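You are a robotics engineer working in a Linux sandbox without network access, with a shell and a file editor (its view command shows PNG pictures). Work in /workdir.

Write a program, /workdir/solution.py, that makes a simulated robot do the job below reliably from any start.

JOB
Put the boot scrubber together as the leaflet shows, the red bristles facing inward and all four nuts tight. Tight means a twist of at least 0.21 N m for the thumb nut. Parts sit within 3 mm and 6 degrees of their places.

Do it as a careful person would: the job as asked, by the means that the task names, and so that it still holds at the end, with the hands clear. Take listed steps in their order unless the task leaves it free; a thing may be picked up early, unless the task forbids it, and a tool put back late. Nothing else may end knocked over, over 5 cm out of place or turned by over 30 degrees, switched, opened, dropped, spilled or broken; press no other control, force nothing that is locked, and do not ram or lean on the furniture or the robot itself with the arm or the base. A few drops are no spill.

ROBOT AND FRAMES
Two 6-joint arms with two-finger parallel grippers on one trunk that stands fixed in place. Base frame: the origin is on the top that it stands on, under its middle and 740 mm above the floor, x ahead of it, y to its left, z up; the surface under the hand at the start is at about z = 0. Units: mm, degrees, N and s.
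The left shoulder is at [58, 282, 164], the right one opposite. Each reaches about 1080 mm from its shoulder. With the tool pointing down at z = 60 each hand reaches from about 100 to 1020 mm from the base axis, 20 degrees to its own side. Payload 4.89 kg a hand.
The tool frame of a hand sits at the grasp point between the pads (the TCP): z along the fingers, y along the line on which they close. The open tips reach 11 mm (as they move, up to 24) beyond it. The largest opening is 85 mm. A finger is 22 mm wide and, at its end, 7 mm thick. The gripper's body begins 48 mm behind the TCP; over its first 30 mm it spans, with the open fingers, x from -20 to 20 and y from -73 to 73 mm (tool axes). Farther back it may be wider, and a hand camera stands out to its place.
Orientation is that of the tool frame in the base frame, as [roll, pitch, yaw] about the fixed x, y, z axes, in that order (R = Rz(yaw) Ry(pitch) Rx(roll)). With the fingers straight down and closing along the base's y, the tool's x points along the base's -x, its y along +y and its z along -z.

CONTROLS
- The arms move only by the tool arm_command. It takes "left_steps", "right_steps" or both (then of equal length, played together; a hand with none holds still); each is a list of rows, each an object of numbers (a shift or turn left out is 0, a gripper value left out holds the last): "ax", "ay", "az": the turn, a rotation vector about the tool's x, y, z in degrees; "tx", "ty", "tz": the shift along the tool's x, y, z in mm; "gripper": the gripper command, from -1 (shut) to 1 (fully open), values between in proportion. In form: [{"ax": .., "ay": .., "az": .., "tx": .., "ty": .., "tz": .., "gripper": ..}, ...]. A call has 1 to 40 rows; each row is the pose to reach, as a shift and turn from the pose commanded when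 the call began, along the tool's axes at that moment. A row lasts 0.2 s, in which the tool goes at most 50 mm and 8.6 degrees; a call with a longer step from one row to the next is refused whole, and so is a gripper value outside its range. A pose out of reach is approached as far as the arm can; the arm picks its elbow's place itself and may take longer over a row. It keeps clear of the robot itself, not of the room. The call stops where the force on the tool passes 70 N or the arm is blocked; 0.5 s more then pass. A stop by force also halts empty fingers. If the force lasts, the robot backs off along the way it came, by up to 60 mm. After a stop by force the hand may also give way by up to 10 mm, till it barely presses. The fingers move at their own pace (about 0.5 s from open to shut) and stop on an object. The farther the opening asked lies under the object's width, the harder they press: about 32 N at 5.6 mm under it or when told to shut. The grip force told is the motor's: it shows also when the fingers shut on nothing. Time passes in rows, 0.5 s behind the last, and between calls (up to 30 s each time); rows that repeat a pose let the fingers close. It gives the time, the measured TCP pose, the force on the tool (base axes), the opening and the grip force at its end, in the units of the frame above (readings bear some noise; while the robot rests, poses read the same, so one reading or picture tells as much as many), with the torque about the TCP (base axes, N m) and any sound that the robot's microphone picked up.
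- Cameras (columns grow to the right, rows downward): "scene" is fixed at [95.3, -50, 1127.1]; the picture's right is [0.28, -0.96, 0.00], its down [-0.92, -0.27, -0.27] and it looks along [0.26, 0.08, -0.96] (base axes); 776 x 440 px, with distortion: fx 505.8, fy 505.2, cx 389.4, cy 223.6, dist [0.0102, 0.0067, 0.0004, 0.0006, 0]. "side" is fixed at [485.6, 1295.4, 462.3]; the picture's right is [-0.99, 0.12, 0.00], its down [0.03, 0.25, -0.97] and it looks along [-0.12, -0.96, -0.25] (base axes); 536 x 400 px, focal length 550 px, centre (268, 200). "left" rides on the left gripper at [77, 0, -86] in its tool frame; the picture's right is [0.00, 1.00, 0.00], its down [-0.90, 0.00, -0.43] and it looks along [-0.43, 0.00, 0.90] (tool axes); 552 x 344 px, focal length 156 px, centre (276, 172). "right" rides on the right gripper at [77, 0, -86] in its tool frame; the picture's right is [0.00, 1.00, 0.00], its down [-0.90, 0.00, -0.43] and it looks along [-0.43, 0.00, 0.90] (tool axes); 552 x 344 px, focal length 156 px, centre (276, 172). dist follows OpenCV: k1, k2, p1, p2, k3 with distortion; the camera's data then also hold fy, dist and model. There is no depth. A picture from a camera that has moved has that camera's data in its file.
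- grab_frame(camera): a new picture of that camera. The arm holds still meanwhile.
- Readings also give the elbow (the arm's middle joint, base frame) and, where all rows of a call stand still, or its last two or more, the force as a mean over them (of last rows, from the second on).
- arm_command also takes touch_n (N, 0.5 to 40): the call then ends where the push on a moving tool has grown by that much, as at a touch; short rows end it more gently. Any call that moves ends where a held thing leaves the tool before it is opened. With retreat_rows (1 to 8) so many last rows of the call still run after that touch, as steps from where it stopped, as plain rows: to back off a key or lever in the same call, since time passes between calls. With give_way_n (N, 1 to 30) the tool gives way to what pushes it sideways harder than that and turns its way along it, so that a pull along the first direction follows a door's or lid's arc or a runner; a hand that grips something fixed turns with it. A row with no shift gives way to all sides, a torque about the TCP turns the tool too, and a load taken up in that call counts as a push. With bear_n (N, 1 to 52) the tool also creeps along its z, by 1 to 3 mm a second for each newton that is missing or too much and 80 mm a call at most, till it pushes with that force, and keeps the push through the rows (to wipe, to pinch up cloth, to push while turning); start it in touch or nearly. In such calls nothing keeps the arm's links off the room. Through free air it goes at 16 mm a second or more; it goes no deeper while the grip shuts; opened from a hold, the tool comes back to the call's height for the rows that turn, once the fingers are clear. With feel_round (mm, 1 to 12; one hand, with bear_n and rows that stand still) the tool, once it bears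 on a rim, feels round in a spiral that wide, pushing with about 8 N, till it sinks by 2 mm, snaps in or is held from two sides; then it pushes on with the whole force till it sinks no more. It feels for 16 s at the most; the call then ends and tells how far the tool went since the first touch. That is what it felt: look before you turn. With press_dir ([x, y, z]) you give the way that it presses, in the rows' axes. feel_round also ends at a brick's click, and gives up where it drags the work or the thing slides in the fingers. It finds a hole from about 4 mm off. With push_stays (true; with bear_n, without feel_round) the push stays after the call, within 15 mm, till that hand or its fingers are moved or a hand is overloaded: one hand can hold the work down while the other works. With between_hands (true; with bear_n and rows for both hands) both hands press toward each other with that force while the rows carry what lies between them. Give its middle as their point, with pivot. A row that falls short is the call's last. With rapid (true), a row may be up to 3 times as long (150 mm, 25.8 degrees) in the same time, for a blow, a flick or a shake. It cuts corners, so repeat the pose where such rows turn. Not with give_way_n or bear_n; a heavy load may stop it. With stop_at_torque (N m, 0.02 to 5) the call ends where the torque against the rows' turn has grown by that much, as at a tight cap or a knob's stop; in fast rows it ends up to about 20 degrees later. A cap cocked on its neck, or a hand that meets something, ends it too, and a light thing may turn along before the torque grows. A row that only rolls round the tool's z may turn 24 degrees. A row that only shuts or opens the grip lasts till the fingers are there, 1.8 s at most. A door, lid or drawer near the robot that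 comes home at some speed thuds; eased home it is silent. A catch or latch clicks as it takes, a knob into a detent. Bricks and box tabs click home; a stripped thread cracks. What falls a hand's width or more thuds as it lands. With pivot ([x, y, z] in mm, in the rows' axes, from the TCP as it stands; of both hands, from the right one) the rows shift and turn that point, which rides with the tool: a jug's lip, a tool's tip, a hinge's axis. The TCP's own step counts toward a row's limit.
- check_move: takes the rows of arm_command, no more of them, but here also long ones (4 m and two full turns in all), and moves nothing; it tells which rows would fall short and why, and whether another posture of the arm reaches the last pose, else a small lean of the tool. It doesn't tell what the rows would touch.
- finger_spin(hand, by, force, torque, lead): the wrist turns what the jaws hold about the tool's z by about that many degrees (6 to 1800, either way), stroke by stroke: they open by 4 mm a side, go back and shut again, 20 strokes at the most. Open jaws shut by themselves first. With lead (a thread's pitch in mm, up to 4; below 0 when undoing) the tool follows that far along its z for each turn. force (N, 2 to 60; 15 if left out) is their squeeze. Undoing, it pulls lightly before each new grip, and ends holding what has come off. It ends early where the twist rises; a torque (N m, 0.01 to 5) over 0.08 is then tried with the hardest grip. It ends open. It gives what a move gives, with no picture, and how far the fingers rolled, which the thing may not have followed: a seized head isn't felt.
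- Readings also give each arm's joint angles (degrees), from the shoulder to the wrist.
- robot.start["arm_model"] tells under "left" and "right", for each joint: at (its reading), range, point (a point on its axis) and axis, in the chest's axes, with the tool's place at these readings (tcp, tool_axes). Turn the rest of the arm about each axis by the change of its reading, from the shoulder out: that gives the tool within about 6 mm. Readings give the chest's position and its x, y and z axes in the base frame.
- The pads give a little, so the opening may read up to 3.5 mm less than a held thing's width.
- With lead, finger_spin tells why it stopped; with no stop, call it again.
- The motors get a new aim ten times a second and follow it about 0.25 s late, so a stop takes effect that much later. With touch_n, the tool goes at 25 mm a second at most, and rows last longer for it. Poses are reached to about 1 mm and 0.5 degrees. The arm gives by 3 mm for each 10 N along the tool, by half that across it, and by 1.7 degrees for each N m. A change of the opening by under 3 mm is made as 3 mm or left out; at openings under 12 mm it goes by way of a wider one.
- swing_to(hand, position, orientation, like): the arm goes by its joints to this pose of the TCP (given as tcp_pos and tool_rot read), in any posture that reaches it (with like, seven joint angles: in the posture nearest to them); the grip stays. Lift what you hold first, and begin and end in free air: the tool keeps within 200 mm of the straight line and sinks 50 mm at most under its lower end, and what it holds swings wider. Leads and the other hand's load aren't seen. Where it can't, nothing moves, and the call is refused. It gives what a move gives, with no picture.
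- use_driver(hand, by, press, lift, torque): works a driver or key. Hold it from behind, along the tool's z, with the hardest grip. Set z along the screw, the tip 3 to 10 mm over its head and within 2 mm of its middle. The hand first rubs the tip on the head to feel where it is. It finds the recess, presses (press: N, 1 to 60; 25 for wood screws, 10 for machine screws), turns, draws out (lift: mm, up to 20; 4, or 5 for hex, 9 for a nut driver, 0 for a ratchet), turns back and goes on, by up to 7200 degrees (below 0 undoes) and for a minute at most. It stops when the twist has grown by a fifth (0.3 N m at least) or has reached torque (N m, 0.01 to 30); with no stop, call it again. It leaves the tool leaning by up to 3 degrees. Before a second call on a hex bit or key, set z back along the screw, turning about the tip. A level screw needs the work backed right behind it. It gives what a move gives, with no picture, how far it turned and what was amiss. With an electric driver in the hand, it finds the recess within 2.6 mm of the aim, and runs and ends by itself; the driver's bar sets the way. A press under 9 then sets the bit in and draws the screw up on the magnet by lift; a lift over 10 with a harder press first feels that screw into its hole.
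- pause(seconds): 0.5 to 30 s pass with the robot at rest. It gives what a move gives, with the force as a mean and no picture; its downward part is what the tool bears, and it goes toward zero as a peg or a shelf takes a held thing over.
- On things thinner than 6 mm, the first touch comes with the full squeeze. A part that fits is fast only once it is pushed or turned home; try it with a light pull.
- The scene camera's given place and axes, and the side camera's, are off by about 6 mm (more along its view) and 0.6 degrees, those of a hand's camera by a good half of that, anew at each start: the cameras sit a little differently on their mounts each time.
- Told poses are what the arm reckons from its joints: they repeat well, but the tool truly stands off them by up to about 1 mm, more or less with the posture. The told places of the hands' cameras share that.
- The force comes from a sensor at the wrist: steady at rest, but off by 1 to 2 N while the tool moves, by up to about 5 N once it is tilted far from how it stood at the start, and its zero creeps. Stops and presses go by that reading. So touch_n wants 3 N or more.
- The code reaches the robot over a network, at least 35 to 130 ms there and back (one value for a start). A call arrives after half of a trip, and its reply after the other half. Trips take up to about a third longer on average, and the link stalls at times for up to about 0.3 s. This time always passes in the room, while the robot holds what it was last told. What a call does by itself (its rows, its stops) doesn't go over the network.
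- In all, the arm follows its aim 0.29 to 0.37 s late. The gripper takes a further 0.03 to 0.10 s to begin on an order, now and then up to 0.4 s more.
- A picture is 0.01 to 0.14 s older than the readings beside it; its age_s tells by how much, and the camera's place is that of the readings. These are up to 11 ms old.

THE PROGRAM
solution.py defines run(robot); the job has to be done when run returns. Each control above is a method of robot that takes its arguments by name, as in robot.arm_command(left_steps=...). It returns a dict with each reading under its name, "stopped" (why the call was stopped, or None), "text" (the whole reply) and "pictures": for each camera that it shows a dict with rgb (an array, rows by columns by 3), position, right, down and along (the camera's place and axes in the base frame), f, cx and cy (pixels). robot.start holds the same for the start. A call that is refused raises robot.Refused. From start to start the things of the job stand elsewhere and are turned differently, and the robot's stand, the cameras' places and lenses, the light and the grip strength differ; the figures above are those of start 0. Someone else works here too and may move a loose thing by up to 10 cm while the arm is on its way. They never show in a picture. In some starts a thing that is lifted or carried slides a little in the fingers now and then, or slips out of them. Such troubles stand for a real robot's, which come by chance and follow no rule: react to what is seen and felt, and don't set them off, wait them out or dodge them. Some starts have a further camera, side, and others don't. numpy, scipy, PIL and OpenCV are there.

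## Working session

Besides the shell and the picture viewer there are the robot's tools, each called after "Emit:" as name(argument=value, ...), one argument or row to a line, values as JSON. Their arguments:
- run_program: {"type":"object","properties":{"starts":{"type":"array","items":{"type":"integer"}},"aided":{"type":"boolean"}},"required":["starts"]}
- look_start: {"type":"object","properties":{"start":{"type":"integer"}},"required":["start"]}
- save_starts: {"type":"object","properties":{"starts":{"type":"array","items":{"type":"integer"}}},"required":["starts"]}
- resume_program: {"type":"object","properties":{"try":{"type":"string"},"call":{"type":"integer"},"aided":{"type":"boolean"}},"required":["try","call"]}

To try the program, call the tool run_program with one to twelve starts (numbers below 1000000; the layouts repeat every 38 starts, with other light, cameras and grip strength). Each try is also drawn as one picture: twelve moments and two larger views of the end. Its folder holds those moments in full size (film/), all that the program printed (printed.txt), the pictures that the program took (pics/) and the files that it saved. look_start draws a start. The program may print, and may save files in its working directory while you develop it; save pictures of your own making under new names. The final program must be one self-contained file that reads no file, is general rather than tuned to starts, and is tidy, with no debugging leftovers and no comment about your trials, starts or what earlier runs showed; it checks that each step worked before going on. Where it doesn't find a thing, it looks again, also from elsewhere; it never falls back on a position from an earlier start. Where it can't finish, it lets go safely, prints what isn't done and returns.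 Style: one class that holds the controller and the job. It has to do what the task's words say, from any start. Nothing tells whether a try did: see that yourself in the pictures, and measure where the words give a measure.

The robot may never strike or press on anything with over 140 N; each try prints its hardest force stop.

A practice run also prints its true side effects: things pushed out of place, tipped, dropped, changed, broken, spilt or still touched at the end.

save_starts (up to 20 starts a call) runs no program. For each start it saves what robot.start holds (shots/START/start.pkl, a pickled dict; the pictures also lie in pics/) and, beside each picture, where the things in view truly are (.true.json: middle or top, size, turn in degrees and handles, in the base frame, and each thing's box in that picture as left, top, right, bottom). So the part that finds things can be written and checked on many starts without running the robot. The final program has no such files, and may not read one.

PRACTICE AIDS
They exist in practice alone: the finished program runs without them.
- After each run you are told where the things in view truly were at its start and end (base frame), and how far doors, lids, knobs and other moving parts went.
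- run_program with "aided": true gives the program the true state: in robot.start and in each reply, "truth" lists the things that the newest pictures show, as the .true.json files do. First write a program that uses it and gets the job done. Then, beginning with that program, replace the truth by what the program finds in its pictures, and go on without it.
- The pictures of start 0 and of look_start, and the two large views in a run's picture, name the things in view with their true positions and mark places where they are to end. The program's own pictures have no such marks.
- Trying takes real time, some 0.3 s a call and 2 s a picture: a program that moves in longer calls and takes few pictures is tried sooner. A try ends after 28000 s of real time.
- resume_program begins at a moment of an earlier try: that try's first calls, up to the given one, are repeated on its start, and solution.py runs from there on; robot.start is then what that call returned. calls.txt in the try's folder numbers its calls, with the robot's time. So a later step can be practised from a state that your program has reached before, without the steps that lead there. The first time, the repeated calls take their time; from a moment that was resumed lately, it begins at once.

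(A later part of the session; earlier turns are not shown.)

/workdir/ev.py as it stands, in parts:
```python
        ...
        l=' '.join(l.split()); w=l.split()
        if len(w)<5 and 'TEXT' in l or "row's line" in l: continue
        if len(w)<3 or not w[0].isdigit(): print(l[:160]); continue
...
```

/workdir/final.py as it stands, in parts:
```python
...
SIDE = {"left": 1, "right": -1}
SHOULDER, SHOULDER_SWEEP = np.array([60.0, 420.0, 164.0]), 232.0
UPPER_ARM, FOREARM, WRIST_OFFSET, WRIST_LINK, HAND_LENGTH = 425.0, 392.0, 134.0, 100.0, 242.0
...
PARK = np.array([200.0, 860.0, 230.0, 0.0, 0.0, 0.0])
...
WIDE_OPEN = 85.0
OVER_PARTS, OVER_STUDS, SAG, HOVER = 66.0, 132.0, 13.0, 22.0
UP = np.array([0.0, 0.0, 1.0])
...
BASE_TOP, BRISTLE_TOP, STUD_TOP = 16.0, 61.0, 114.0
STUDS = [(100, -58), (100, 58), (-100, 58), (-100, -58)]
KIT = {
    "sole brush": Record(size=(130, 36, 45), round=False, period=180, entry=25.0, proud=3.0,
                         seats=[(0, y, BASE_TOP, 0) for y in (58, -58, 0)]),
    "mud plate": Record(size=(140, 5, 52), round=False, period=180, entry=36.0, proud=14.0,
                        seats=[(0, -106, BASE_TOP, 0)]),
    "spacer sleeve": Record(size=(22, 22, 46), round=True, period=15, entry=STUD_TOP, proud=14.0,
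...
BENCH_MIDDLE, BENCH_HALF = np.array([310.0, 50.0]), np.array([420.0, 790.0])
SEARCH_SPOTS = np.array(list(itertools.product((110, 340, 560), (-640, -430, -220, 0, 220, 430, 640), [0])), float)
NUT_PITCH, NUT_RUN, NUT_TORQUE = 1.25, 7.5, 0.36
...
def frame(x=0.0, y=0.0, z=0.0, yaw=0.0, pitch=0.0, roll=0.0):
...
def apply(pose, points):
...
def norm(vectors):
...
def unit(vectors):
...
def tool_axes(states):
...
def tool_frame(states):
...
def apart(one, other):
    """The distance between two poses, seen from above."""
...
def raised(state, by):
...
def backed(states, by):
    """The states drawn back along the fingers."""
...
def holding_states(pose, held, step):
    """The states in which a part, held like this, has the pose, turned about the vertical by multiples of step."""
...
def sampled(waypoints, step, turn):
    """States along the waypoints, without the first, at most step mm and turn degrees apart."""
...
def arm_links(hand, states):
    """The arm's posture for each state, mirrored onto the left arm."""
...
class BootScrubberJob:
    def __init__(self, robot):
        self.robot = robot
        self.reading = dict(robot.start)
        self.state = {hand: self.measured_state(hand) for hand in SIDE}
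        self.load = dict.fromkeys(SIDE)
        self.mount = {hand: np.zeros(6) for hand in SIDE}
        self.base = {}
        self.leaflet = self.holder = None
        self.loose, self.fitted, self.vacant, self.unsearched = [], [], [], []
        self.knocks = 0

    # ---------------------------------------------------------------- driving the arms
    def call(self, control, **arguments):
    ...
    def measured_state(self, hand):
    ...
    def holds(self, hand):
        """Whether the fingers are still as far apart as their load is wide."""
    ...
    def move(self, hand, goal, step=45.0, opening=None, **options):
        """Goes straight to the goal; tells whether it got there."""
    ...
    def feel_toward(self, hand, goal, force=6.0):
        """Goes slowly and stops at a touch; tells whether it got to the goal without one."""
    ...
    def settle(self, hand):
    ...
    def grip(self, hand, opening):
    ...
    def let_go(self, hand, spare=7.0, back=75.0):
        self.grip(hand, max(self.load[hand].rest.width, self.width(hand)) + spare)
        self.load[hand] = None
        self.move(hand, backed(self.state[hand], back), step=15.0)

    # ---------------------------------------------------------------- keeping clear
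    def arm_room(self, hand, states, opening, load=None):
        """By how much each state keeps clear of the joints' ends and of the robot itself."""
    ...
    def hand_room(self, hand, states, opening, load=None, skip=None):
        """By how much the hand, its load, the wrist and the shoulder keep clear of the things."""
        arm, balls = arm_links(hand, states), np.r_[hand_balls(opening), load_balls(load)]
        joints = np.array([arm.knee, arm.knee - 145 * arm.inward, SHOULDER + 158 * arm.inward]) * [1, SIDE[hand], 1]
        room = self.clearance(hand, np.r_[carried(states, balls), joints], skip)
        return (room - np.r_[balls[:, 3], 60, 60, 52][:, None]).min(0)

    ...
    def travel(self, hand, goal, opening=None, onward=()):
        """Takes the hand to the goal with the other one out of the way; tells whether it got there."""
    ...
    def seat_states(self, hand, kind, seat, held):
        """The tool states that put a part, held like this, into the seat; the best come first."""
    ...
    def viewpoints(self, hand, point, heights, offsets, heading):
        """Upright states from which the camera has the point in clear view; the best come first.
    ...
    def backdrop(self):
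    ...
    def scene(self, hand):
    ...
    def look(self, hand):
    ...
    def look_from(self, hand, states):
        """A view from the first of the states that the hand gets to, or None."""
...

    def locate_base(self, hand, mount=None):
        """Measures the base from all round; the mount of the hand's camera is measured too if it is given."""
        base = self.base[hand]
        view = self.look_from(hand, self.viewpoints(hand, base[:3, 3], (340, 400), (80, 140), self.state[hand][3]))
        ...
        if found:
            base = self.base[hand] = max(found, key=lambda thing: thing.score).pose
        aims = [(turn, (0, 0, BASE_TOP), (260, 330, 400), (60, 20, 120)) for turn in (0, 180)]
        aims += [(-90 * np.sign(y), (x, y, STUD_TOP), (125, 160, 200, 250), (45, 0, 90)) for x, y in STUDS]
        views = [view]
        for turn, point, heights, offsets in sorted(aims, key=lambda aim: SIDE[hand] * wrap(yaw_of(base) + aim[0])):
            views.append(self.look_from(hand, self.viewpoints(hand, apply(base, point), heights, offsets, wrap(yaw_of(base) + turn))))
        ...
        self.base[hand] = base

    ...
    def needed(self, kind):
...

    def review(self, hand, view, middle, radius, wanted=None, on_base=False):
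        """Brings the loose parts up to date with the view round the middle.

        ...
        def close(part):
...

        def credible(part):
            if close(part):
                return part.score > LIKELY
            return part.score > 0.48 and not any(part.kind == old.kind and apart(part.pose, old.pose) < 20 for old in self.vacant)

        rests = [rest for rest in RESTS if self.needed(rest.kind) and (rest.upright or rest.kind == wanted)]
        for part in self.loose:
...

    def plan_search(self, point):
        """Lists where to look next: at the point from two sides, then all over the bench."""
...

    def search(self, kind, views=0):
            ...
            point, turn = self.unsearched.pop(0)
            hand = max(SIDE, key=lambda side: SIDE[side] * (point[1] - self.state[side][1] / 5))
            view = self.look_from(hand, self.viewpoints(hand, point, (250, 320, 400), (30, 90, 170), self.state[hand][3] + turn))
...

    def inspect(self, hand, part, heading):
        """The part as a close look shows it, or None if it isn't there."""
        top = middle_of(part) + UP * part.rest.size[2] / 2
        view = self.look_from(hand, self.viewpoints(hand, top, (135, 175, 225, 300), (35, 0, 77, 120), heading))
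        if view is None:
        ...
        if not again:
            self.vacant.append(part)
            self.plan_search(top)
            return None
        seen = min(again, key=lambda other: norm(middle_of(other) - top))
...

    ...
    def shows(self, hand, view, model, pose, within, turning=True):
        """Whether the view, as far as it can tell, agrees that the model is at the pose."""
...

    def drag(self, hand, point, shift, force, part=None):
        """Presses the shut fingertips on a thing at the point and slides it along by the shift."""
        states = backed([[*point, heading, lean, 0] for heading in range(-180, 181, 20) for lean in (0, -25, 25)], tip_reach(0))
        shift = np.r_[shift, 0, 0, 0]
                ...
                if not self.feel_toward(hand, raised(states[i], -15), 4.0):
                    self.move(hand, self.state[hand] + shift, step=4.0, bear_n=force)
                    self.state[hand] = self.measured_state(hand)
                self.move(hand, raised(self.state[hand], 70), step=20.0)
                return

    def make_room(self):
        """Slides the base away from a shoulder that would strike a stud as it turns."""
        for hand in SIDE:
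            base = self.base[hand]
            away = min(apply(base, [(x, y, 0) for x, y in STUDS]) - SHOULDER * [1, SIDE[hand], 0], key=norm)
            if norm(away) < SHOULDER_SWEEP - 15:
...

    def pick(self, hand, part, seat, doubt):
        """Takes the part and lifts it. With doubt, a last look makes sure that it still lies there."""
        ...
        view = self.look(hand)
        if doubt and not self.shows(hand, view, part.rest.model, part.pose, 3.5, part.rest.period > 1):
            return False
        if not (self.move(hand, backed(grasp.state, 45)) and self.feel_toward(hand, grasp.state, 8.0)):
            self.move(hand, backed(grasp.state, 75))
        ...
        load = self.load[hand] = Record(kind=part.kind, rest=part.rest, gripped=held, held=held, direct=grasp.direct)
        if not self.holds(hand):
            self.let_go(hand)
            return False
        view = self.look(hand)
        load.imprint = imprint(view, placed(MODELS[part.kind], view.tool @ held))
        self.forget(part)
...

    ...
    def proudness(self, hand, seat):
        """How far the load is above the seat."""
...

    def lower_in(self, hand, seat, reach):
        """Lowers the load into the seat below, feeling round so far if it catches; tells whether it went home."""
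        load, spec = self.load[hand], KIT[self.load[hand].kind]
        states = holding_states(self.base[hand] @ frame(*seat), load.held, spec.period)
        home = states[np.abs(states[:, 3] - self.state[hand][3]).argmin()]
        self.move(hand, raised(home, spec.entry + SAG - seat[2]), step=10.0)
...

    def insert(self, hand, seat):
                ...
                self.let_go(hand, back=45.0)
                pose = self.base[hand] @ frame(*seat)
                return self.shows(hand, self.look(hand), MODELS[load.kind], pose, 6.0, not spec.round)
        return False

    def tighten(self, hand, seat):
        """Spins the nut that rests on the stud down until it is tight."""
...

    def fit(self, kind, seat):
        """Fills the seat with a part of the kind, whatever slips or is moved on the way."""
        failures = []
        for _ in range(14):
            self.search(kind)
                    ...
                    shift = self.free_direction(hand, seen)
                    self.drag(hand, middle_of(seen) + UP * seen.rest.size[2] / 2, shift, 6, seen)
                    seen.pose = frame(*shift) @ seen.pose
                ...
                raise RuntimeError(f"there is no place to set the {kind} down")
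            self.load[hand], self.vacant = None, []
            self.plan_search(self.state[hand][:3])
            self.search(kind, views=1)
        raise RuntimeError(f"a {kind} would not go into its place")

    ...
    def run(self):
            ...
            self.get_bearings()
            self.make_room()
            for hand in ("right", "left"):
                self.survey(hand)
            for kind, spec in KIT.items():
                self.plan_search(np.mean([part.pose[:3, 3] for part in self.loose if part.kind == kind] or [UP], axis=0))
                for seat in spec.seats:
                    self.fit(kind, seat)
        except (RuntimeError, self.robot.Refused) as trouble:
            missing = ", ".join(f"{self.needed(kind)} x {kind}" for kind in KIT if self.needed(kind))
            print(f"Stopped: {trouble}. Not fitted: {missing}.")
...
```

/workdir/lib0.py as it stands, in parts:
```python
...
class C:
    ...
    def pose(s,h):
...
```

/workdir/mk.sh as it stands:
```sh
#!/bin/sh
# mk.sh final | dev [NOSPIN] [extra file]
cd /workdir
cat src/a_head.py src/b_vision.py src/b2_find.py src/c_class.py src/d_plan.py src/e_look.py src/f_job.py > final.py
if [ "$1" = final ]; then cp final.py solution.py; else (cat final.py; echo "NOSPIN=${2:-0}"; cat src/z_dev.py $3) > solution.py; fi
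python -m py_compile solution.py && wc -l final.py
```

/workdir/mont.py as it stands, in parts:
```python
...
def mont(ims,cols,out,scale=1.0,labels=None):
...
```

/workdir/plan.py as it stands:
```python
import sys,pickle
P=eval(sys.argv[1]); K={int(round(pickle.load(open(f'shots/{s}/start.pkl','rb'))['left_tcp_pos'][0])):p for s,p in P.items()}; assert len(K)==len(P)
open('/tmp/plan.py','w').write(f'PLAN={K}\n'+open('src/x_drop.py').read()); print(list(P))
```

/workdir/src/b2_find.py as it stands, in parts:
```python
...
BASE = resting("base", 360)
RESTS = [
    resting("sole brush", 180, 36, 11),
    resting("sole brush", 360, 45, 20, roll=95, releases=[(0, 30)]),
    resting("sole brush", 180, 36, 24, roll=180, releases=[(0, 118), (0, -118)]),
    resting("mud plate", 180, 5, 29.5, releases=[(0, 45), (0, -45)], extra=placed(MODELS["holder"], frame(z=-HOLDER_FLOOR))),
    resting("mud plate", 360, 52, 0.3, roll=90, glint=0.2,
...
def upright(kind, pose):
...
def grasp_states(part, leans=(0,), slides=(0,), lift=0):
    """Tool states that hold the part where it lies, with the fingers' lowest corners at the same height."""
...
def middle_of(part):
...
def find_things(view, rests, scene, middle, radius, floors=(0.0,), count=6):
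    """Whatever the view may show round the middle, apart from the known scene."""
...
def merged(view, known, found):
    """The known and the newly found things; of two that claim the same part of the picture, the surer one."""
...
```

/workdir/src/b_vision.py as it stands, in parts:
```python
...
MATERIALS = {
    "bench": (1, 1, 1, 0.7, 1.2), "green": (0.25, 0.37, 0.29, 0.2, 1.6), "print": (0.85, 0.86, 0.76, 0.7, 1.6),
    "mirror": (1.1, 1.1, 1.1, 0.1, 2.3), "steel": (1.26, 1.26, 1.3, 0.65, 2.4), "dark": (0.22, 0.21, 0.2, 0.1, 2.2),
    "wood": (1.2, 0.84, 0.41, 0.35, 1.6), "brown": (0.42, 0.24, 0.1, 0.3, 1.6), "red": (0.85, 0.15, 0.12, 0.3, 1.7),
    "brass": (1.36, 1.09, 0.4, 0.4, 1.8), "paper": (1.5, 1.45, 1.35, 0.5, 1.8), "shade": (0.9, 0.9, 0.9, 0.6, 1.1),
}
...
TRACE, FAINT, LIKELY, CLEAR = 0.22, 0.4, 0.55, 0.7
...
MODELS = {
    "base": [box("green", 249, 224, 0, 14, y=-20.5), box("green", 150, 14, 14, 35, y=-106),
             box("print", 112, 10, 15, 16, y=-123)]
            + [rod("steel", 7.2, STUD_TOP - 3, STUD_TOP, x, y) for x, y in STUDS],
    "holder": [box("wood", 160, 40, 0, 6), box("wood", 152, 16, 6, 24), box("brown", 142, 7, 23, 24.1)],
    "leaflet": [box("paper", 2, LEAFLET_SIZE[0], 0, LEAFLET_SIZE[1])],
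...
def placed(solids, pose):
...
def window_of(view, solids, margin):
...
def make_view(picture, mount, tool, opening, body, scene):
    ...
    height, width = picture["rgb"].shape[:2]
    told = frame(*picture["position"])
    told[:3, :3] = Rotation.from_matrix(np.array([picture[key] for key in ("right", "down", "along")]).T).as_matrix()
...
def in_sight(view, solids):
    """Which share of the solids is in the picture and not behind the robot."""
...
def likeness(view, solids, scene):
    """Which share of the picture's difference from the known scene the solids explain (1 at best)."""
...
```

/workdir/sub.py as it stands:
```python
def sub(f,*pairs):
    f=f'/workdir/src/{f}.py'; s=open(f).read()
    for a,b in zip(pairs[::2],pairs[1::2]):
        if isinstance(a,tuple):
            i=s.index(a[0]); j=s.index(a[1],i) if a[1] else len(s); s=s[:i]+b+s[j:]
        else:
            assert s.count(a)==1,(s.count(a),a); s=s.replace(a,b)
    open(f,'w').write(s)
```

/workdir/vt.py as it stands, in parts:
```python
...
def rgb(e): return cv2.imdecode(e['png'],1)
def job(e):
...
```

```bash
cd /workdir && python - <<'E'
from sub import sub
sub('a_head','np.array([60.0, 420.0, 164.0]), 232.0','np.array([60.0, 420.0, 164.0]), 219.0','66.0, 132.0, 13.0, 22.0','66.0, 142.0, 13.0, 30.0')
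sub('c_class','60, 60, 52]','60, 60, 46]',
'''        self.loose, self.fitted, self.vacant, self.unsearched = [], [], [], []
        self.knocks = 0
''','''        self.loose, self.fitted, self.hunt = [], [], None
        self.knocks = 0
        self.begin_search(np.r_[BENCH_MIDDLE, 0])
''')
sub('e_look',
('        def credible(part):','        rests = [rest for'),'''        def credible(part):
            return part.score > (LIKELY if close(part) else 0.48) + 0.12 * max(self.misses(part) - 1, 0)

''',
'''    def review(self''','''    def misses(self, part):
        """How often such a part was expected there in vain."""
        return sum(part.kind == old.kind and norm((middle_of(part) - middle_of(old))[:2]) < 30 for old in self.hunt.vacant)

    def review(self''',
('    def plan_search(','            hand = max(SIDE'),'''    def begin_search(self, point):
        self.hunt = Record(focus=point, turns=[0, 150], visits=np.zeros(len(SEARCH_SPOTS)), vacant=[])

    def search(self, kind, views=0):
        """Looks on until enough parts of the kind are known, but at least so many times.

        It looks at the focus from two sides, and then goes over the whole bench twice.
        """
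        hunt = self.hunt
        while views > 0 or sum(part.kind == kind for part in self.loose) < self.needed(kind):
            sweeps = hunt.visits.min()
            if hunt.turns:
                point, turn = hunt.focus * [1, 1, 0], hunt.turns.pop(0)
            elif sweeps < 2:
                if hunt.visits.max() == sweeps == 1:
                    hunt.vacant = []
                spot = np.argmin(norm(SEARCH_SPOTS - hunt.focus) + 1e4 * hunt.visits)
                point, turn = SEARCH_SPOTS[spot] + sweeps * np.array([-70, 100, 0]), 60 * sweeps
                hunt.visits[spot] += 1
            else:
                return
''',
'''(135, 175, 225, 300), (35, 0, 77, 120), heading))''','''(135, 175, 225, 300), (35, 77, 120, 0), heading))''',
'''        top = middle_of(part) + UP * part.rest.size[2] / 2
''','''        top, heading = middle_of(part) + UP * part.rest.size[2] / 2, heading + 100 * self.misses(part)
''',
'''            self.vacant.append(part)
            self.plan_search(top)
''','''            self.hunt.vacant.append(part)
            self.hunt.focus, self.hunt.turns = top, [0, 150]
''')
sub('f_job',
('    def drag(','        states = backed('),'''    def drag(self, hand, point, shift, press, part=None):
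        """Feels for a thing at the point with shut fingers, goes so much deeper and slides it along by the shift."""
''',
'''                    self.move(hand, self.state[hand] + shift, step=4.0, bear_n=force)
                    self.state[hand] = self.measured_state(hand)
                self.move(hand, raised(self.state[hand], 70), step=20.0)
''','''                    self.move(hand, raised(self.state[hand], -press))
                    self.move(hand, self.state[hand] + shift, step=2.0, touch_n=40)
                    self.settle(hand)
                self.move(hand, raised(self.state[hand], 70), step=10.0)
''',
('    def make_room(','    def pick('),'''    def make_room(self, hand):
        """Slides the base, by the corner of a pocket, away from a shoulder that would strike a stud as it turns."""
        start = self.base[hand]
        for _ in range(3):
            base = self.base[hand]
            away = min(apply(base, [(x, y, 0) for x, y in STUDS]) - SHOULDER * [1, SIDE[hand], 0], key=norm)
            by = min(SHOULDER_SWEEP + 9 - norm(away), 40 - apart(base, start))
            if by < 7:
                return
            corner = np.sign(away @ base[:3, :3]) * [50, 4, 0] + BASE_TOP * UP
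            self.drag(hand, apply(base, corner), unit(away) * (by + 12), -3)
            self.spot_base(hand)
            self.base = dict.fromkeys(SIDE, self.base[hand])

''',
'''part.pose, 3.5, part.rest.period > 1):
''','''part.pose, 3.5, part.rest.period > 1):
            self.hunt.vacant.append(part)
''',
'''        if not self.holds(hand):
            self.let_go(hand)
            return False
''','''        if not self.holds(hand):
            self.hunt.vacant.append(part)
            self.let_go(hand)
            return False
''',
'''    def lower_in(self, hand, seat, reach):''','''    def gauge(self, hand, seat):
        """Touches the load down on the rim of the seat below, to feel how far it has slid out of the fingers."""
        load, above = self.load[hand], self.state[hand]
        beside = above + np.r_[9 * tool_axes(above)[:, 0], 0, 0, 0]
        if self.move(hand, beside) and not self.feel_toward(hand, raised(beside, -HOVER - 4), 4.0):
            self.settle(hand)
            load.held = frame(z=self.proudness(hand, seat) + seat[2] - KIT[load.kind].entry) @ load.held
        self.move(hand, beside, step=10.0)
        self.move(hand, above)

    def lower_in(self, hand, seat, reach):''',
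'''        states = holding_states(self.base[hand] @ frame(*seat), load.held, spec.period)
        home =''','''        if load.kind == "mud plate":
            self.gauge(hand, seat)
        states = holding_states(self.base[hand] @ frame(*seat), load.held, spec.period)
        home =''',
'''                pose = self.base[hand] @ frame(*seat)
                return self.shows(hand, self.look(hand), MODELS[load.kind], pose, 6.0, not spec.round)
        return False
''','''                return self.sits(hand, load.kind, seat)
        return False

    def sits(self, hand, kind, seat):
        return self.shows(hand, self.look(hand), MODELS[kind], self.base[hand] @ frame(*seat), 6.0, not KIT[kind].round)
''',
('    def tighten(','    def fit('),'''    def spin(self, hand, by):
        """Turns the nut between the fingers; tells how far, and whether it then withstood the full twist."""
        reply = self.call("finger_spin", hand=hand, by=by, force=15, torque=NUT_TORQUE, lead=float(np.copysign(NUT_PITCH, by)))
        self.state[hand] = self.measured_state(hand)
        return abs(reply["fingers rolled"]), "rose to the torque" in str(reply["stopped"])

    def tighten(self, hand, seat):
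        """Spins the nut that rests on the stud all the way down until it is tight; False if it isn't on the stud."""
        held = np.linalg.inv(tool_frame(grasp_states(upright("thumb nut", frame()))[0]))
        run_down = 0.0
        for state in self.seat_states(hand, "thumb nut", seat, held)[:12:2]:
            if not self.travel(hand, raised(state, 40), 49.0, [state]):
                continue
            self.settle(hand)
            self.move(hand, raised(state, 20))
            tight = False
            for _ in range(5):
                if not tight and self.move(hand, raised(state, -min(run_down, NUT_RUN)), step=8.0):
                    turned, tight = self.spin(hand, 1800)
                    run_down += turned / 360 * NUT_PITCH
            if tight and run_down < 0.7 * NUT_RUN:
                run_down, tight = max(run_down - self.spin(hand, -120)[0] / 360 * NUT_PITCH, 0), False
                self.grip(hand, 49.0)
            self.move(hand, raised(self.state[hand], 45), step=15.0)
            if tight or not self.sits(hand, "thumb nut", seat):
                return tight
        raise RuntimeError("a thumb nut would not go tight")

''',
'for _ in range(14):','for _ in range(40):',
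'shift, 6, seen)','shift, 2, seen)',
'''            self.load[hand], self.vacant = None, []
            self.plan_search(self.state[hand][:3])
''','''            self.load[hand] = None
            self.begin_search(self.state[hand][:3])
''',
'''            self.make_room()
''','''            for hand in SIDE:
                self.make_room(hand)
''',
'self.plan_search(np.mean','self.begin_search(np.mean',
'''                    self.fit(kind, seat)
''','''                    self.fit(kind, seat)
                self.loose = [part for part in self.loose if part.kind != kind]
''')
sub('e_look',('    def locate_base(','        aims = [(turn, (0, 0'),'''    def spot_base(self, hand):
        """Finds the base anew in one view from above, and gives that view."""
        middle = self.base[hand][:3, 3]
        view = self.look_from(hand, self.viewpoints(hand, middle, (340, 400), (80, 140), self.state[hand][3]))
        found = find_things(view, [BASE], self.backdrop(), middle, 160, count=2) if view else []
        if found:
            self.base[hand] = max(found, key=lambda thing: thing.score).pose
        return view

    def locate_base(self, hand, mount=None):
        """Measures the base from all round; the mount of the hand's camera is measured too if it is given."""
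        views = [self.spot_base(hand)]
        base = self.base[hand]
''','''        views = [view]
        for turn, point''','''        for turn, point''')
sub('a_head','entry=36.0, proud=14.0','entry=36.0, proud=6.0')
E
grep -n "vacant\|plan_search\|unsearched" src/*.py mock.py | grep -v hunt; ./mk.sh dev 1
```

```text
1376 final.py
```

```bash
cat /tmp/bash_jobs.1000/c5ce86326f55/stdout; tail -3 /tmp/bash_jobs.1000/c5ce86326f55/stderr
```

```text
0 74 6 whole T [172. 179. 241.] F [410. 676. 761.] paper 0 cut 4
3 32 1 whole T [247. 295. 372.] F [355. 355. 355.] paper 0 cut 1
4 13 12 whole T [14. 17. 22.] F [19. 26. 37.] paper 0 cut 2
5 153 15 whole T [ 25.  50. 111.] F [19. 24. 38.] paper 0 cut 9
6 4 17 whole T [154. 156. 187.] F [15. 19. 47.] paper 3 cut 5
7 104 5 whole T [531. 669. 961.] F [653. 711. 888.] paper 0 cut 0
10 110 0 whole T [120. 139. 183.] F [] paper 0 cut 0
11 4 4 whole T [ 81.  85. 107.] F [106. 121. 135.] paper 0 cut 4
```

View /workdir/v/a.png

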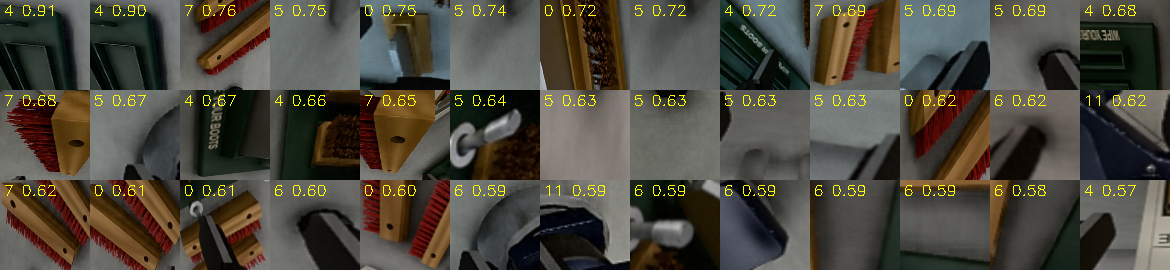

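```bash
cd /workdir && python - <<'E'
from sub import sub
sub('b_vision','def likeness(view, solids, scene):','def likeness(view, solids, scene, noise=NOISE):','.mean() + 2.5e-4 for','.mean() + noise for',
'GAINS = np.array([values[3:] for values in MATERIALS.values()])\n','',
'TRACE, FAINT, LIKELY, CLEAR = 0.22, 0.4, 0.55, 0.7\n','''GAINS = np.array([values[3:] for values in MATERIALS.values()])
NOISE = 2.5e-4
TRACE, FAINT, LIKELY, CLEAR = 0.22, 0.4, 0.55, 0.7
''')
sub('b2_find','extra=(), glint=0.0):','extra=(), glint=0.0, noise=NOISE):',
"which the model doesn't draw.\n","which the model doesn't draw; noise: the contrast\n    that is too weak to count for it.\n",
'glint=glint,','glint=glint, noise=noise,',
'releases=[(0, 0), (180, 0)], glint=0.2)','releases=[(0, 0), (180, 0)], glint=0.27, noise=8 * NOISE)',
'''            score = likeness(view, placed(rest.model, pose), scene) / (1 - rest.glint)
            if score > FAINT:
''','''            solids = placed(rest.model, pose)
            score = likeness(view, solids, scene, rest.noise) / (1 - rest.glint)
            if score > FAINT and (rest.size[0] > 100 or in_sight(view, solids) > 0.8):
''')
sub('e_look',('        found = find_things(view, rests, scene, middle, radius','    def begin_search'),'''        found = [part for part in find_things(view, rests, scene, middle, radius, count=radius // 55)
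                 if middle_of(part)[2] > BASE_TOP or not over_base(part, 0)]
        if on_base and norm((place[:3, 3] - middle)[:2]) < radius + 120:
            floors = {BASE_TOP + 5} | {seat[2] + KIT[kind].size[2] for kind, seat in self.fitted if "brush" in kind}
            found += [part for part in find_things(view, [rest for rest in rests if rest.kind == wanted], scene,
                                                   place[:3, 3], 180, floors, count=3) if over_base(part, 20)]
        self.loose = merged(view, self.loose, [part for part in found if credible(part) and part.pose[0, 3] < self.leaflet[0, 3] + 180])

''','''        def credible(part):''','''        def over_base(part, margin):
            return (np.abs(apply(np.linalg.inv(place), middle_of(part))) < BASE.size / 2 + margin)[:2].all()

        def credible(part):''')
E
python plan.py "{38:[(3,'free'),(4,'base')],39:[(0,'base'),(3,20),(8,'base')],44:[(1,40),(3,'base'),(10,'base')],50:[(2,'base'),(5,30),(9,40),(11,'base')],51:[(3,'free'),(6,'base'),(9,'base'),(12,40)]}"; ./mk.sh dev 1 /tmp/plan.py
```

```text
[38, 39, 44, 50, 51]
1382 final.py
```

Emit:
run_program(
  starts=[38,39,44,50,51,48],
  aided=true,
)

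```text
start 38: the program ran to its end; ended at 346 s after 238 calls; force stops 0; side effects: scrub bar is still touched; picture: runs/015_start38/film.png
truly, at the start (base frame, mm): boot scrubber base middle [392.0, -10.0, 57.0], turned -83.0 degrees; sole brush middle [181.0, 128.0, 23.0], turned -109.0 degrees; sole brush middle [636.0, 327.0, 23.0], turned 155.0 degrees; sole brush middle [320.0, 425.0, 23.0], turned 118.0 degrees; mud plate middle [365.0, 242.0, 32.0], turned -63.0 degrees; side brush middle [427.0, -208.0, 18.0], turned -80.0 degrees; side brush middle [408.0, -324.0, 18.0], turned -68.0 degrees; spacer sleeve middle [543.0, 217.0, 23.0], turned 104.0 degrees; spacer sleeve middle [474.0, 272.0, 23.0], turned -42.0 degrees; spacer sleeve middle [414.0, 354.0, 23.0], turned -66.0 degrees; spacer sleeve middle [255.0, 257.0, 23.0], turned -134.0 degrees; thumb nut middle [87.0, -144.0, 10.0], turned 69.0 degrees; thumb nut middle [576.0, -391.0, 10.0], turned 50.0 degrees; thumb nut middle [283.0, -205.0, 10.0], turned -177.0 degrees; thumb nut middle [303.0, -463.0, 10.0], turned -107.0 degrees; leaflet middle [645.0, -96.0, 133.0], turned -88.0 degrees
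truly, at the end (base frame, mm): boot scrubber base middle [392.0, -10.0, 57.0], turned -83.0 degrees; sole brush middle [355.0, -15.0, 39.0], turned -83.0 degrees; sole brush middle [471.0, 0.0, 39.0], turned 97.0 degrees; sole brush middle [413.0, -7.0, 39.0], turned 97.0 degrees; mud plate middle [309.0, -19.0, 91.0], turned -83.0 degrees; side brush middle [427.0, -208.0, 18.0], turned -80.0 degrees; side brush middle [408.0, -324.0, 18.0], turned -68.0 degrees; spacer sleeve middle [543.0, 217.0, 23.0], turned 104.0 degrees; spacer sleeve middle [474.0, 272.0, 23.0], turned -42.0 degrees; spacer sleeve middle [414.0, 354.0, 23.0], turned -66.0 degrees; spacer sleeve middle [255.0, 257.0, 23.0], turned -134.0 degrees; thumb nut middle [87.0, -144.0, 10.0], turned 69.0 degrees; thumb nut middle [576.0, -391.0, 10.0], turned 50.0 degrees; thumb nut middle [283.0, -205.0, 10.0], turned -177.0 degrees; thumb nut middle [303.0, -463.0, 10.0], turned -107.0 degrees; leaflet middle [645.0, -96.0, 133.0], turned -88.0 degrees

start 39: the program ran to its end; ended at 609 s after 389 calls; force stops 0; side effects: none; picture: runs/015_start39/film.png
truly, at the start (base frame, mm): boot scrubber base middle [351.0, 13.0, 57.0], turned -90.0 degrees; sole brush middle [218.0, 269.0, 23.0], turned 38.0 degrees; sole brush middle [329.0, 242.0, 23.0], turned -99.0 degrees; sole brush middle [428.0, 227.0, 23.0], turned -104.0 degrees; mud plate middle [506.0, 237.0, 32.0], turned -90.0 degrees; side brush middle [409.0, -205.0, 18.0], turned -89.0 degrees; side brush middle [408.0, -346.0, 18.0], turned -118.0 degrees; spacer sleeve middle [516.0, 87.0, 23.0], turned 129.0 degrees; spacer sleeve middle [464.0, 361.0, 23.0], turned 72.0 degrees; spacer sleeve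 middle [470.0, 411.0, 23.0], turned 127.0 degrees; spacer sleeve middle [343.0, 448.0, 23.0], turned 60.0 degrees; thumb nut middle [534.0, -381.0, 10.0], turned -34.0 degrees; thumb nut middle [271.0, -268.0, 10.0], turned 72.0 degrees; thumb nut middle [162.0, -103.0, 10.0], turned -74.0 degrees; thumb nut middle [234.0, -391.0, 10.0], turned -45.0 degrees; leaflet middle [654.0, -94.0, 133.0], turned -90.0 degrees
truly, at the end (base frame, mm): boot scrubber base middle [351.0, 13.0, 57.0], turned -90.0 degrees; sole brush middle [372.0, 13.0, 39.0], turned 90.0 degrees; sole brush middle [314.0, 13.0, 39.0], turned 90.0 degrees; sole brush middle [430.0, 13.0, 39.0], turned -90.0 degrees; mud plate middle [478.0, 239.0, 6.0], turned -94.0 degrees; side brush middle [409.0, -205.0, 18.0], turned -89.0 degrees; side brush middle [408.0, -346.0, 18.0], turned -118.0 degrees; spacer sleeve middle [516.0, 87.0, 23.0], turned 129.0 degrees; spacer sleeve middle [464.0, 361.0, 23.0], turned 72.0 degrees; spacer sleeve middle [470.0, 411.0, 23.0], turned 127.0 degrees; spacer sleeve middle [343.0, 448.0, 23.0], turned 60.0 degrees; thumb nut middle [534.0, -381.0, 10.0], turned -34.0 degrees; thumb nut middle [271.0, -268.0, 10.0], turned 72.0 degrees; thumb nut middle [162.0, -103.0, 10.0], turned -74.0 degrees; thumb nut middle [234.0, -391.0, 10.0], turned -45.0 degrees
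Stopped: a mud plate would not go into its place. Not fitted: 1 x mud plate, 4 x spacer sleeve, 2 x side brush, 4 x thumb nut.

start 44: the program ran to its end; ended at 428 s after 272 calls; force stops 0; side effects: scrub bar is still touched; picture: runs/015_start44/film.png
truly, at the start (base frame, mm): boot scrubber base middle [394.0, -28.0, 57.0], turned -98.0 degrees; sole brush middle [114.0, 186.0, 23.0], turned 2.0 degrees; sole brush middle [283.0, 201.0, 23.0], turned -81.0 degrees; sole brush middle [638.0, 322.0, 23.0], turned -166.0 degrees; mud plate middle [426.0, 236.0, 32.0], turned -106.0 degrees; side brush middle [470.0, -501.0, 18.0], turned 74.0 degrees; side brush middle [411.0, -327.0, 18.0], turned -11.0 degrees; spacer sleeve middle [333.0, 340.0, 23.0], turned 46.0 degrees; spacer sleeve middle [361.0, 391.0, 23.0], turned -91.0 degrees; spacer sleeve middle [532.0, 177.0, 23.0], turned 47.0 degrees; spacer sleeve middle [144.0, 283.0, 23.0], turned 61.0 degrees; thumb nut middle [500.0, -243.0, 10.0], turned 70.0 degrees; thumb nut middle [161.0, -318.0, 10.0], turned -104.0 degrees; thumb nut middle [325.0, -245.0, 10.0], turned -118.0 degrees; thumb nut middle [329.0, -340.0, 10.0], turned -24.0 degrees; slotted holder middle [426.0, 236.0, 12.0], turned -106.0 degrees
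truly, at the end (base frame, mm): boot scrubber base middle [394.0, -28.0, 57.0], turned -98.0 degrees; sole brush middle [414.0, -31.0, 39.0], turned 82.0 degrees; sole brush middle [471.0, -38.0, 39.0], turned -98.0 degrees; sole brush middle [356.0, -22.0, 39.0], turned -98.0 degrees; mud plate middle [309.0, -14.0, 92.0], turned 82.0 degrees; side brush middle [470.0, -501.0, 18.0], turned 74.0 degrees; side brush middle [411.0, -327.0, 18.0], turned -11.0 degrees; spacer sleeve middle [333.0, 340.0, 23.0], turned 46.0 degrees; spacer sleeve middle [361.0, 391.0, 23.0], turned -91.0 degrees; spacer sleeve middle [532.0, 177.0, 23.0], turned 47.0 degrees; spacer sleeve middle [144.0, 283.0, 23.0], turned 61.0 degrees; thumb nut middle [500.0, -243.0, 10.0], turned 70.0 degrees; thumb nut middle [161.0, -318.0, 10.0], turned -104.0 degrees; thumb nut middle [325.0, -245.0, 10.0], turned -118.0 degrees; thumb nut middle [329.0, -340.0, 10.0], turned -24.0 degrees; slotted holder middle [427.0, 236.0, 12.0], turned -106.0 degrees

start 50: the program ran to its end; ended at 1339 s after 904 calls; force stops 0; side effects: none; picture: runs/015_start50/film.png
truly, at the start (base frame, mm): boot scrubber base middle [356.0, -21.0, 57.0], turned -87.0 degrees; sole brush middle [213.0, 263.0, 23.0], turned -100.0 degrees; sole brush middle [565.0, 334.0, 23.0], turned -77.0 degrees; sole brush middle [366.0, 197.0, 23.0], turned 22.0 degrees; mud plate middle [490.0, 247.0, 32.0], turned -89.0 degrees; side brush middle [430.0, -198.0, 18.0], turned -90.0 degrees; side brush middle [421.0, -280.0, 18.0], turned -93.0 degrees; spacer sleeve middle [344.0, 310.0, 23.0], turned -166.0 degrees; spacer sleeve middle [378.0, 420.0, 23.0], turned -26.0 degrees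; spacer sleeve middle [430.0, 318.0, 23.0], turned -125.0 degrees; spacer sleeve middle [239.0, 432.0, 23.0], turned 95.0 degrees; thumb nut middle [396.0, -397.0, 10.0], turned 24.0 degrees; thumb nut middle [281.0, -230.0, 10.0], turned 0.0 degrees; thumb nut middle [158.0, -297.0, 10.0], turned 61.0 degrees; thumb nut middle [191.0, -83.0, 10.0], turned 36.0 degrees; leaflet middle [623.0, -174.0, 133.0], turned -90.0 degrees
truly, at the end (base frame, mm): boot scrubber base middle [356.0, -21.0, 57.0], turned -88.0 degrees; sole brush middle [375.0, -20.0, 39.0], turned 92.0 degrees; sole brush middle [317.0, -23.0, 39.0], turned -88.0 degrees; sole brush middle [434.0, -18.0, 39.0], turned 92.0 degrees; mud plate middle [270.0, -24.0, 42.0], turned -88.0 degrees; side brush middle [372.0, 66.0, 80.0], turned -88.0 degrees; side brush middle [380.0, -107.0, 80.0], turned 92.0 degrees; spacer sleeve middle [438.0, -118.0, 39.0], turned -158.0 degrees; spacer sleeve middle [322.0, -123.0, 39.0], turned -19.0 degrees; spacer sleeve middle [431.0, 82.0, 39.0], turned -155.0 degrees; spacer sleeve middle [315.0, 77.0, 39.0], turned 83.0 degrees; thumb nut middle [314.0, 77.0, 115.0], turned 104.0 degrees; thumb nut middle [322.0, -123.0, 115.0], turned 3.0 degrees; thumb nut middle [430.0, 82.0, 115.0], turned 63.0 degrees; thumb nut middle [255.0, 122.0, 17.0], turned -169.0 degrees

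start 51: the program ran to its end; ended at 2074 s after 1127 calls; force stops 0; side effects: none; picture: runs/015_start51/film.png
truly, at the start (base frame, mm): boot scrubber base middle [388.0, -11.0, 57.0], turned -92.0 degrees; sole brush middle [208.0, 279.0, 23.0], turned 148.0 degrees; sole brush middle [332.0, 239.0, 23.0], turned -82.0 degrees; sole brush middle [428.0, 243.0, 23.0], turned 74.0 degrees; mud plate middle [504.0, 245.0, 32.0], turned -87.0 degrees; side brush middle [387.0, -223.0, 18.0], turned -92.0 degrees; side brush middle [443.0, -330.0, 18.0], turned 92.0 degrees; spacer sleeve middle [257.0, 396.0, 23.0], turned -58.0 degrees; spacer sleeve middle [192.0, 447.0, 23.0], turned 90.0 degrees; spacer sleeve middle [375.0, 364.0, 23.0], turned 61.0 degrees; spacer sleeve middle [330.0, 426.0, 23.0], turned 8.0 degrees; thumb nut middle [366.0, -447.0, 10.0], turned 166.0 degrees; thumb nut middle [501.0, -401.0, 10.0], turned -55.0 degrees; thumb nut middle [308.0, -292.0, 10.0], turned 43.0 degrees; thumb nut middle [80.0, -151.0, 10.0], turned 118.0 degrees; leaflet middle [649.0, -88.0, 133.0], turned -89.0 degrees
truly, at the end (base frame, mm): boot scrubber base middle [388.0, -11.0, 57.0], turned -92.0 degrees; sole brush middle [409.0, -12.0, 39.0], turned 88.0 degrees; sole brush middle [351.0, -10.0, 39.0], turned -92.0 degrees; sole brush middle [467.0, -14.0, 39.0], turned 88.0 degrees; mud plate middle [271.0, -160.0, 14.0], turned 41.0 degrees; side brush middle [387.0, -223.0, 18.0], turned -92.0 degrees; side brush middle [443.0, -330.0, 18.0], turned 92.0 degrees; spacer sleeve middle [257.0, 396.0, 23.0], turned -58.0 degrees; spacer sleeve middle [192.0, 447.0, 23.0], turned 90.0 degrees; spacer sleeve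 middle [375.0, 364.0, 23.0], turned 61.0 degrees; spacer sleeve middle [330.0, 426.0, 23.0], turned 8.0 degrees; thumb nut middle [366.0, -447.0, 10.0], turned 166.0 degrees; thumb nut middle [501.0, -401.0, 10.0], turned -55.0 degrees; thumb nut middle [308.0, -292.0, 10.0], turned 43.0 degrees; thumb nut middle [80.0, -151.0, 10.0], turned 118.0 degrees
Stopped: a mud plate was not found. Not fitted: 1 x mud plate, 4 x spacer sleeve, 2 x side brush, 4 x thumb nut.

start 48: the program ran to its end; ended at 652 s after 245 calls; force stops 1, the hardest at 70 N; side effects: scrub sole0 is still touched; picture: runs/015_start48/film.png
truly, at the start (base frame, mm): boot scrubber base middle [190.0, 154.0, 57.0], turned -96.0 degrees; sole brush middle [155.0, 578.0, 23.0], turned -55.0 degrees; sole brush middle [357.0, 592.0, 23.0], turned 131.0 degrees; sole brush middle [286.0, 426.0, 23.0], turned 94.0 degrees; mud plate middle [456.0, 435.0, 32.0], turned -67.0 degrees; side brush middle [416.0, 25.0, 18.0], turned -86.0 degrees; side brush middle [438.0, -65.0, 18.0], turned 99.0 degrees; spacer sleeve middle [493.0, 615.0, 23.0], turned 126.0 degrees; spacer sleeve middle [363.0, 495.0, 23.0], turned -153.0 degrees; spacer sleeve middle [537.0, 470.0, 23.0], turned 21.0 degrees; spacer sleeve middle [421.0, 296.0, 23.0], turned 5.0 degrees; thumb nut middle [110.0, -78.0, 10.0], turned -124.0 degrees; thumb nut middle [313.0, -50.0, 10.0], turned 124.0 degrees; thumb nut middle [253.0, -52.0, 10.0], turned 5.0 degrees; thumb nut middle [367.0, -203.0, 10.0], turned 160.0 degrees; leaflet middle [647.0, 121.0, 133.0], turned -91.0 degrees
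truly, at the end (base frame, mm): boot scrubber base middle [210.0, 129.0, 57.0], turned -92.0 degrees; sole brush middle [145.0, 592.0, 81.0], turned -55.0 degrees; sole brush middle [289.0, 127.0, 39.0], turned 88.0 degrees; sole brush middle [173.0, 130.0, 39.0], turned 88.0 degrees; mud plate middle [456.0, 435.0, 32.0], turned -67.0 degrees; side brush middle [416.0, 25.0, 18.0], turned -86.0 degrees; side brush middle [438.0, -65.0, 18.0], turned 99.0 degrees; spacer sleeve middle [493.0, 615.0, 23.0], turned 126.0 degrees; spacer sleeve middle [363.0, 495.0, 23.0], turned -153.0 degrees; spacer sleeve middle [537.0, 470.0, 23.0], turned 21.0 degrees; spacer sleeve middle [421.0, 296.0, 23.0], turned 5.0 degrees; thumb nut middle [110.0, -78.0, 10.0], turned -124.0 degrees; thumb nut middle [313.0, -50.0, 10.0], turned 124.0 degrees; thumb nut middle [253.0, -52.0, 10.0], turned 5.0 degrees; thumb nut middle [367.0, -203.0, 10.0], turned 160.0 degrees; slotted holder middle [456.0, 435.0, 12.0], turned -67.0 degrees
Stopped: there is no place to set the sole brush down. Not fitted: 1 x sole brush, 1 x mud plate, 4 x spacer sleeve, 2 x side brush, 4 x thumb nut.
```

```bash
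cd /workdir && sed -i 's/if len(w)<5 and/if "since the first touch" in l or len(w)<5 and/' ev.py && grep -A40 CRASH runs/015_start38/dev.txt | tail -5 | cut -c1-160; N=13 W=120 python ev.py 015 38 39 44 48 | grep -v "File\|^ \|\^\|self\.\|^[a-zA-Z]"
```

```text
    L=self.load[a[0]]; m=L.held@np.linalg.inv(L.gripped)
                                              ^^^^^^^^^
AttributeError: 'types.SimpleNamespace' object has no attribute 'gripped'

44 345 END 3 cpu 76
== 015_start38
38 270 TEXT heard: thud
38 272 DROPPED mud plate free [520 425 164 -63 0 8]
43 332 hand_over L -> R
44 345 CRASH Traceback (most recent call last):

44 345 END 3 cpu 76
== 015_start39
23 161 TEXT heard: thud
23 162 DROPPED sole brush base [297 8 169 68]
29 221 set_aside L -> True
38 309 set_aside L -> True
42 354 set_aside L -> True
46 403 set_aside L -> True
55 489 set_aside L -> True
63 552 DROPPED mud plate 20 [506 238 110 -90 0 20]
66 574 INSPECT L <mud4 [715 14 3] -26 0.77> 0.00 -> None
66 608 END 3 cpu 191
== 015_start44
28 212 DROPPED sole brush 40 [636 323 89 14 0 40]
43 349 DROPPED mud plate base [383 70 189 83]
48 412 hand_over L -> R
49 427 CRASH Traceback (most recent call last):

49 427 END 3 cpu 102
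== 015_start48
0 27 TEXT 22 (L hand): the force on the tool passed its limit at 70 N (the readings are from after the stop);
0 31 drag L [211.9 102 16 ] [25.1 -35.1 0 ] -3 -> None
1 60 drag L [226 86.1 16 ] [14.4 -22.9 0 ] -3 -> None
31 527 set_aside L -> True
39 652 NOWAY L [110 644 103 124 -20 0] [415 203 106 120 -20 0] 0
39 652 SET_ASIDE L
39 652 NOWAY L [110 644 103 124 -20 0] [415 203 106 120 -20 0] 0
39 652 SET_ASIDE L
39 652 NOWAY L [110 644 103 124 -20 0] [200 860 230 0] 0
39 652 END 2 cpu 92
```

```bash
cd /workdir && N=30 W=115 python ev.py 015 50; N=9 W=115 python ev.py 015 51
```

```text
== 015_start50
34 265 set_aside L -> True
37 297 DROPPED sole brush base [348 -39 169 -53]
43 364 set_aside L -> True
61 517 DROPPED sleeve 30 [430 317 107 90 0 30]
67 569 set_aside L -> True
81 678 set_aside L -> True
95 804 set_aside R -> True
98 834 DROPPED side brush 40 [393 -275 86 30 0 40]
113 963 DROPPED nut base [251 58 161 2]
115 974 INSPECT R <thu10 [331 -136 108] 0 0.80> -45.00 -> None
118 1000 INSPECT R <thu10 [262 96 31] 0 0.64> 135.00 -> None
128 1097 INSPECT R <thu10 [324 -115 108] 0 0.70> 75.00 -> None
137 1165 set_aside R -> True
143 1200 INSPECT R <thu11 [283 53 77] -3 0.60> 0.00 -> None
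145 1213 INSPECT R <thu10 [328 -135 108] 0 0.80> -60.00 -> None
146 1223 INSPECT R <thu10 [435 99 108] 0 0.67> 75.00 -> None
153 1283 set_aside R -> True
154 1296 INSPECT R <thu10 [426 80 108] 0 0.61> 165.00 -> None
159 1339 END 14 cpu 348
== 015_start51
34 241 set_aside L -> True
37 265 TEXT heard: thud | 3 (L hand): the held thing L the tool;
37 265 SHORT [-0.5 -0.4 0.1 0.1 -0.3 0.1] [296 250 195 -30]
37 265 INSERT L (0,0)
47 349 TEXT heard: thud
47 350 DROPPED mud plate free [320 250 165 93 0 8]
52 391 SHOWS L <> [322.2 251.5 2.5 92.2] 3.50 True d 0.2 like 0.37
52 391 PICK L <mud4 [348 252 3] 92 0.57> (0,-106) [348 252 97 92] w 69.8 direct None
56 428 TEXT heard: thud | 6 (L hand): the held thing L the tool;
182 2074 END 3 cpu 738
```

```bash
cd /workdir && sed -i 's/m=L.held@np.linalg.inv(L.gripped)/m=L.held@np.linalg.inv(getattr(L,"gripped",L.held))/' src/z_dev.py && cat > t18.py <<'E'
from vt import *
ims=[];lab=[]
for s,i0,ri,c in ((39,63,4,(478,239,6)),(50,113,10,(255,122,17)),(51,56,4,(271,-160,14))):
    L=load(s,'015'); n=0
    for i in range(i0,len(L)):
        e=L[i]; eye=np.array(e['pic']['position'])
        if norm((eye-c)[:2])>170 or e['load'] or n>3: continue
        J,v=job(e); r=RESTS[ri]; sc=J.scene(e['hand']); n+=1
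        t=min(e['truth'],key=lambda t:norm(np.subtract(t['centre'],c)))
        f=find_things(v,[r],sc,np.array(c,float),60,(0,10,21),count=1)
        print(s,i,e['tag'],t['tilt'],[(middle_of(x).round(),round(float(x.score),2)) for x in f][:3])
        w=window_of(v,placed(r.model,frame(*c[:2],0,t['yaw'])@r.pose),14); im=rgb(e)[w][...,::-1]; k=200/max(im.shape); ims.append(cv2.resize(im,None,fx=k,fy=k)); lab.append(i)
mont(ims,6,'v/a.png',1.0,lab)
e=load(48,'015')[-1]; J,v=job(e); h='left'; J.state[h]=s=np.array([110,644,103,124,-20,0.]); 
S=np.array([raised(s,z) for z in (0,30,60,90,150)]); print(J.arm_room(h,S,36,J.load[h]),J.hand_room(h,S,36,J.load[h]),arm_links(h,S).slack)
S=sampled([raised(s,90),PARK],40,30); print(J.arm_room(h,S,36,J.load[h]),J.hand_room(h,S,36,J.load[h]))
E
python t18.py | sed 's/array//g'
```

```text
39 63 search 97 [(([479., 242.,  24.]), 1.12), (([479., 240.,  24.]), 1.12)]
39 64 search 97 [(([497., 240.,  13.]), 0.5), (([497., 241.,  13.]), 0.48), (([479., 240.,  24.]), 1.14)]
39 65 search 97 [(([482., 239.,  24.]), 1.08), (([481., 239.,  24.]), 1.1)]
50 113 search 90 [(([255., 114.,  20.]), 0.43), (([254., 111.,  31.]), 0.44)]
50 117 inspect 90 [(([258., 114.,  20.]), 0.43), (([261., 110.,  31.]), 0.42)]
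50 118 search 90 [(([259., 112.,  31.]), 0.41)]
50 119 search 90 []
51 69 measure_tilt 0 []
51 103 search 0 []
51 106 search 0 []
51 125 search 83 [(([ 269., -164.,   13.]), 0.89), (([ 271., -166.,   13.]), 0.91), (([ 267., -160.,   24.]), 0.8)]
[ -3.78 -21.22 -26.13 -26.05  -5.47] [21.77 51.77 78.04 78.04 78.04] [ 47.61  58.28  69.57  81.39 106.47]
[ 31.67  85.97 147.14 204.89 202.56 161.56] [ 89.57  99.93 107.3  111.5  113.18 113.5 ]
```

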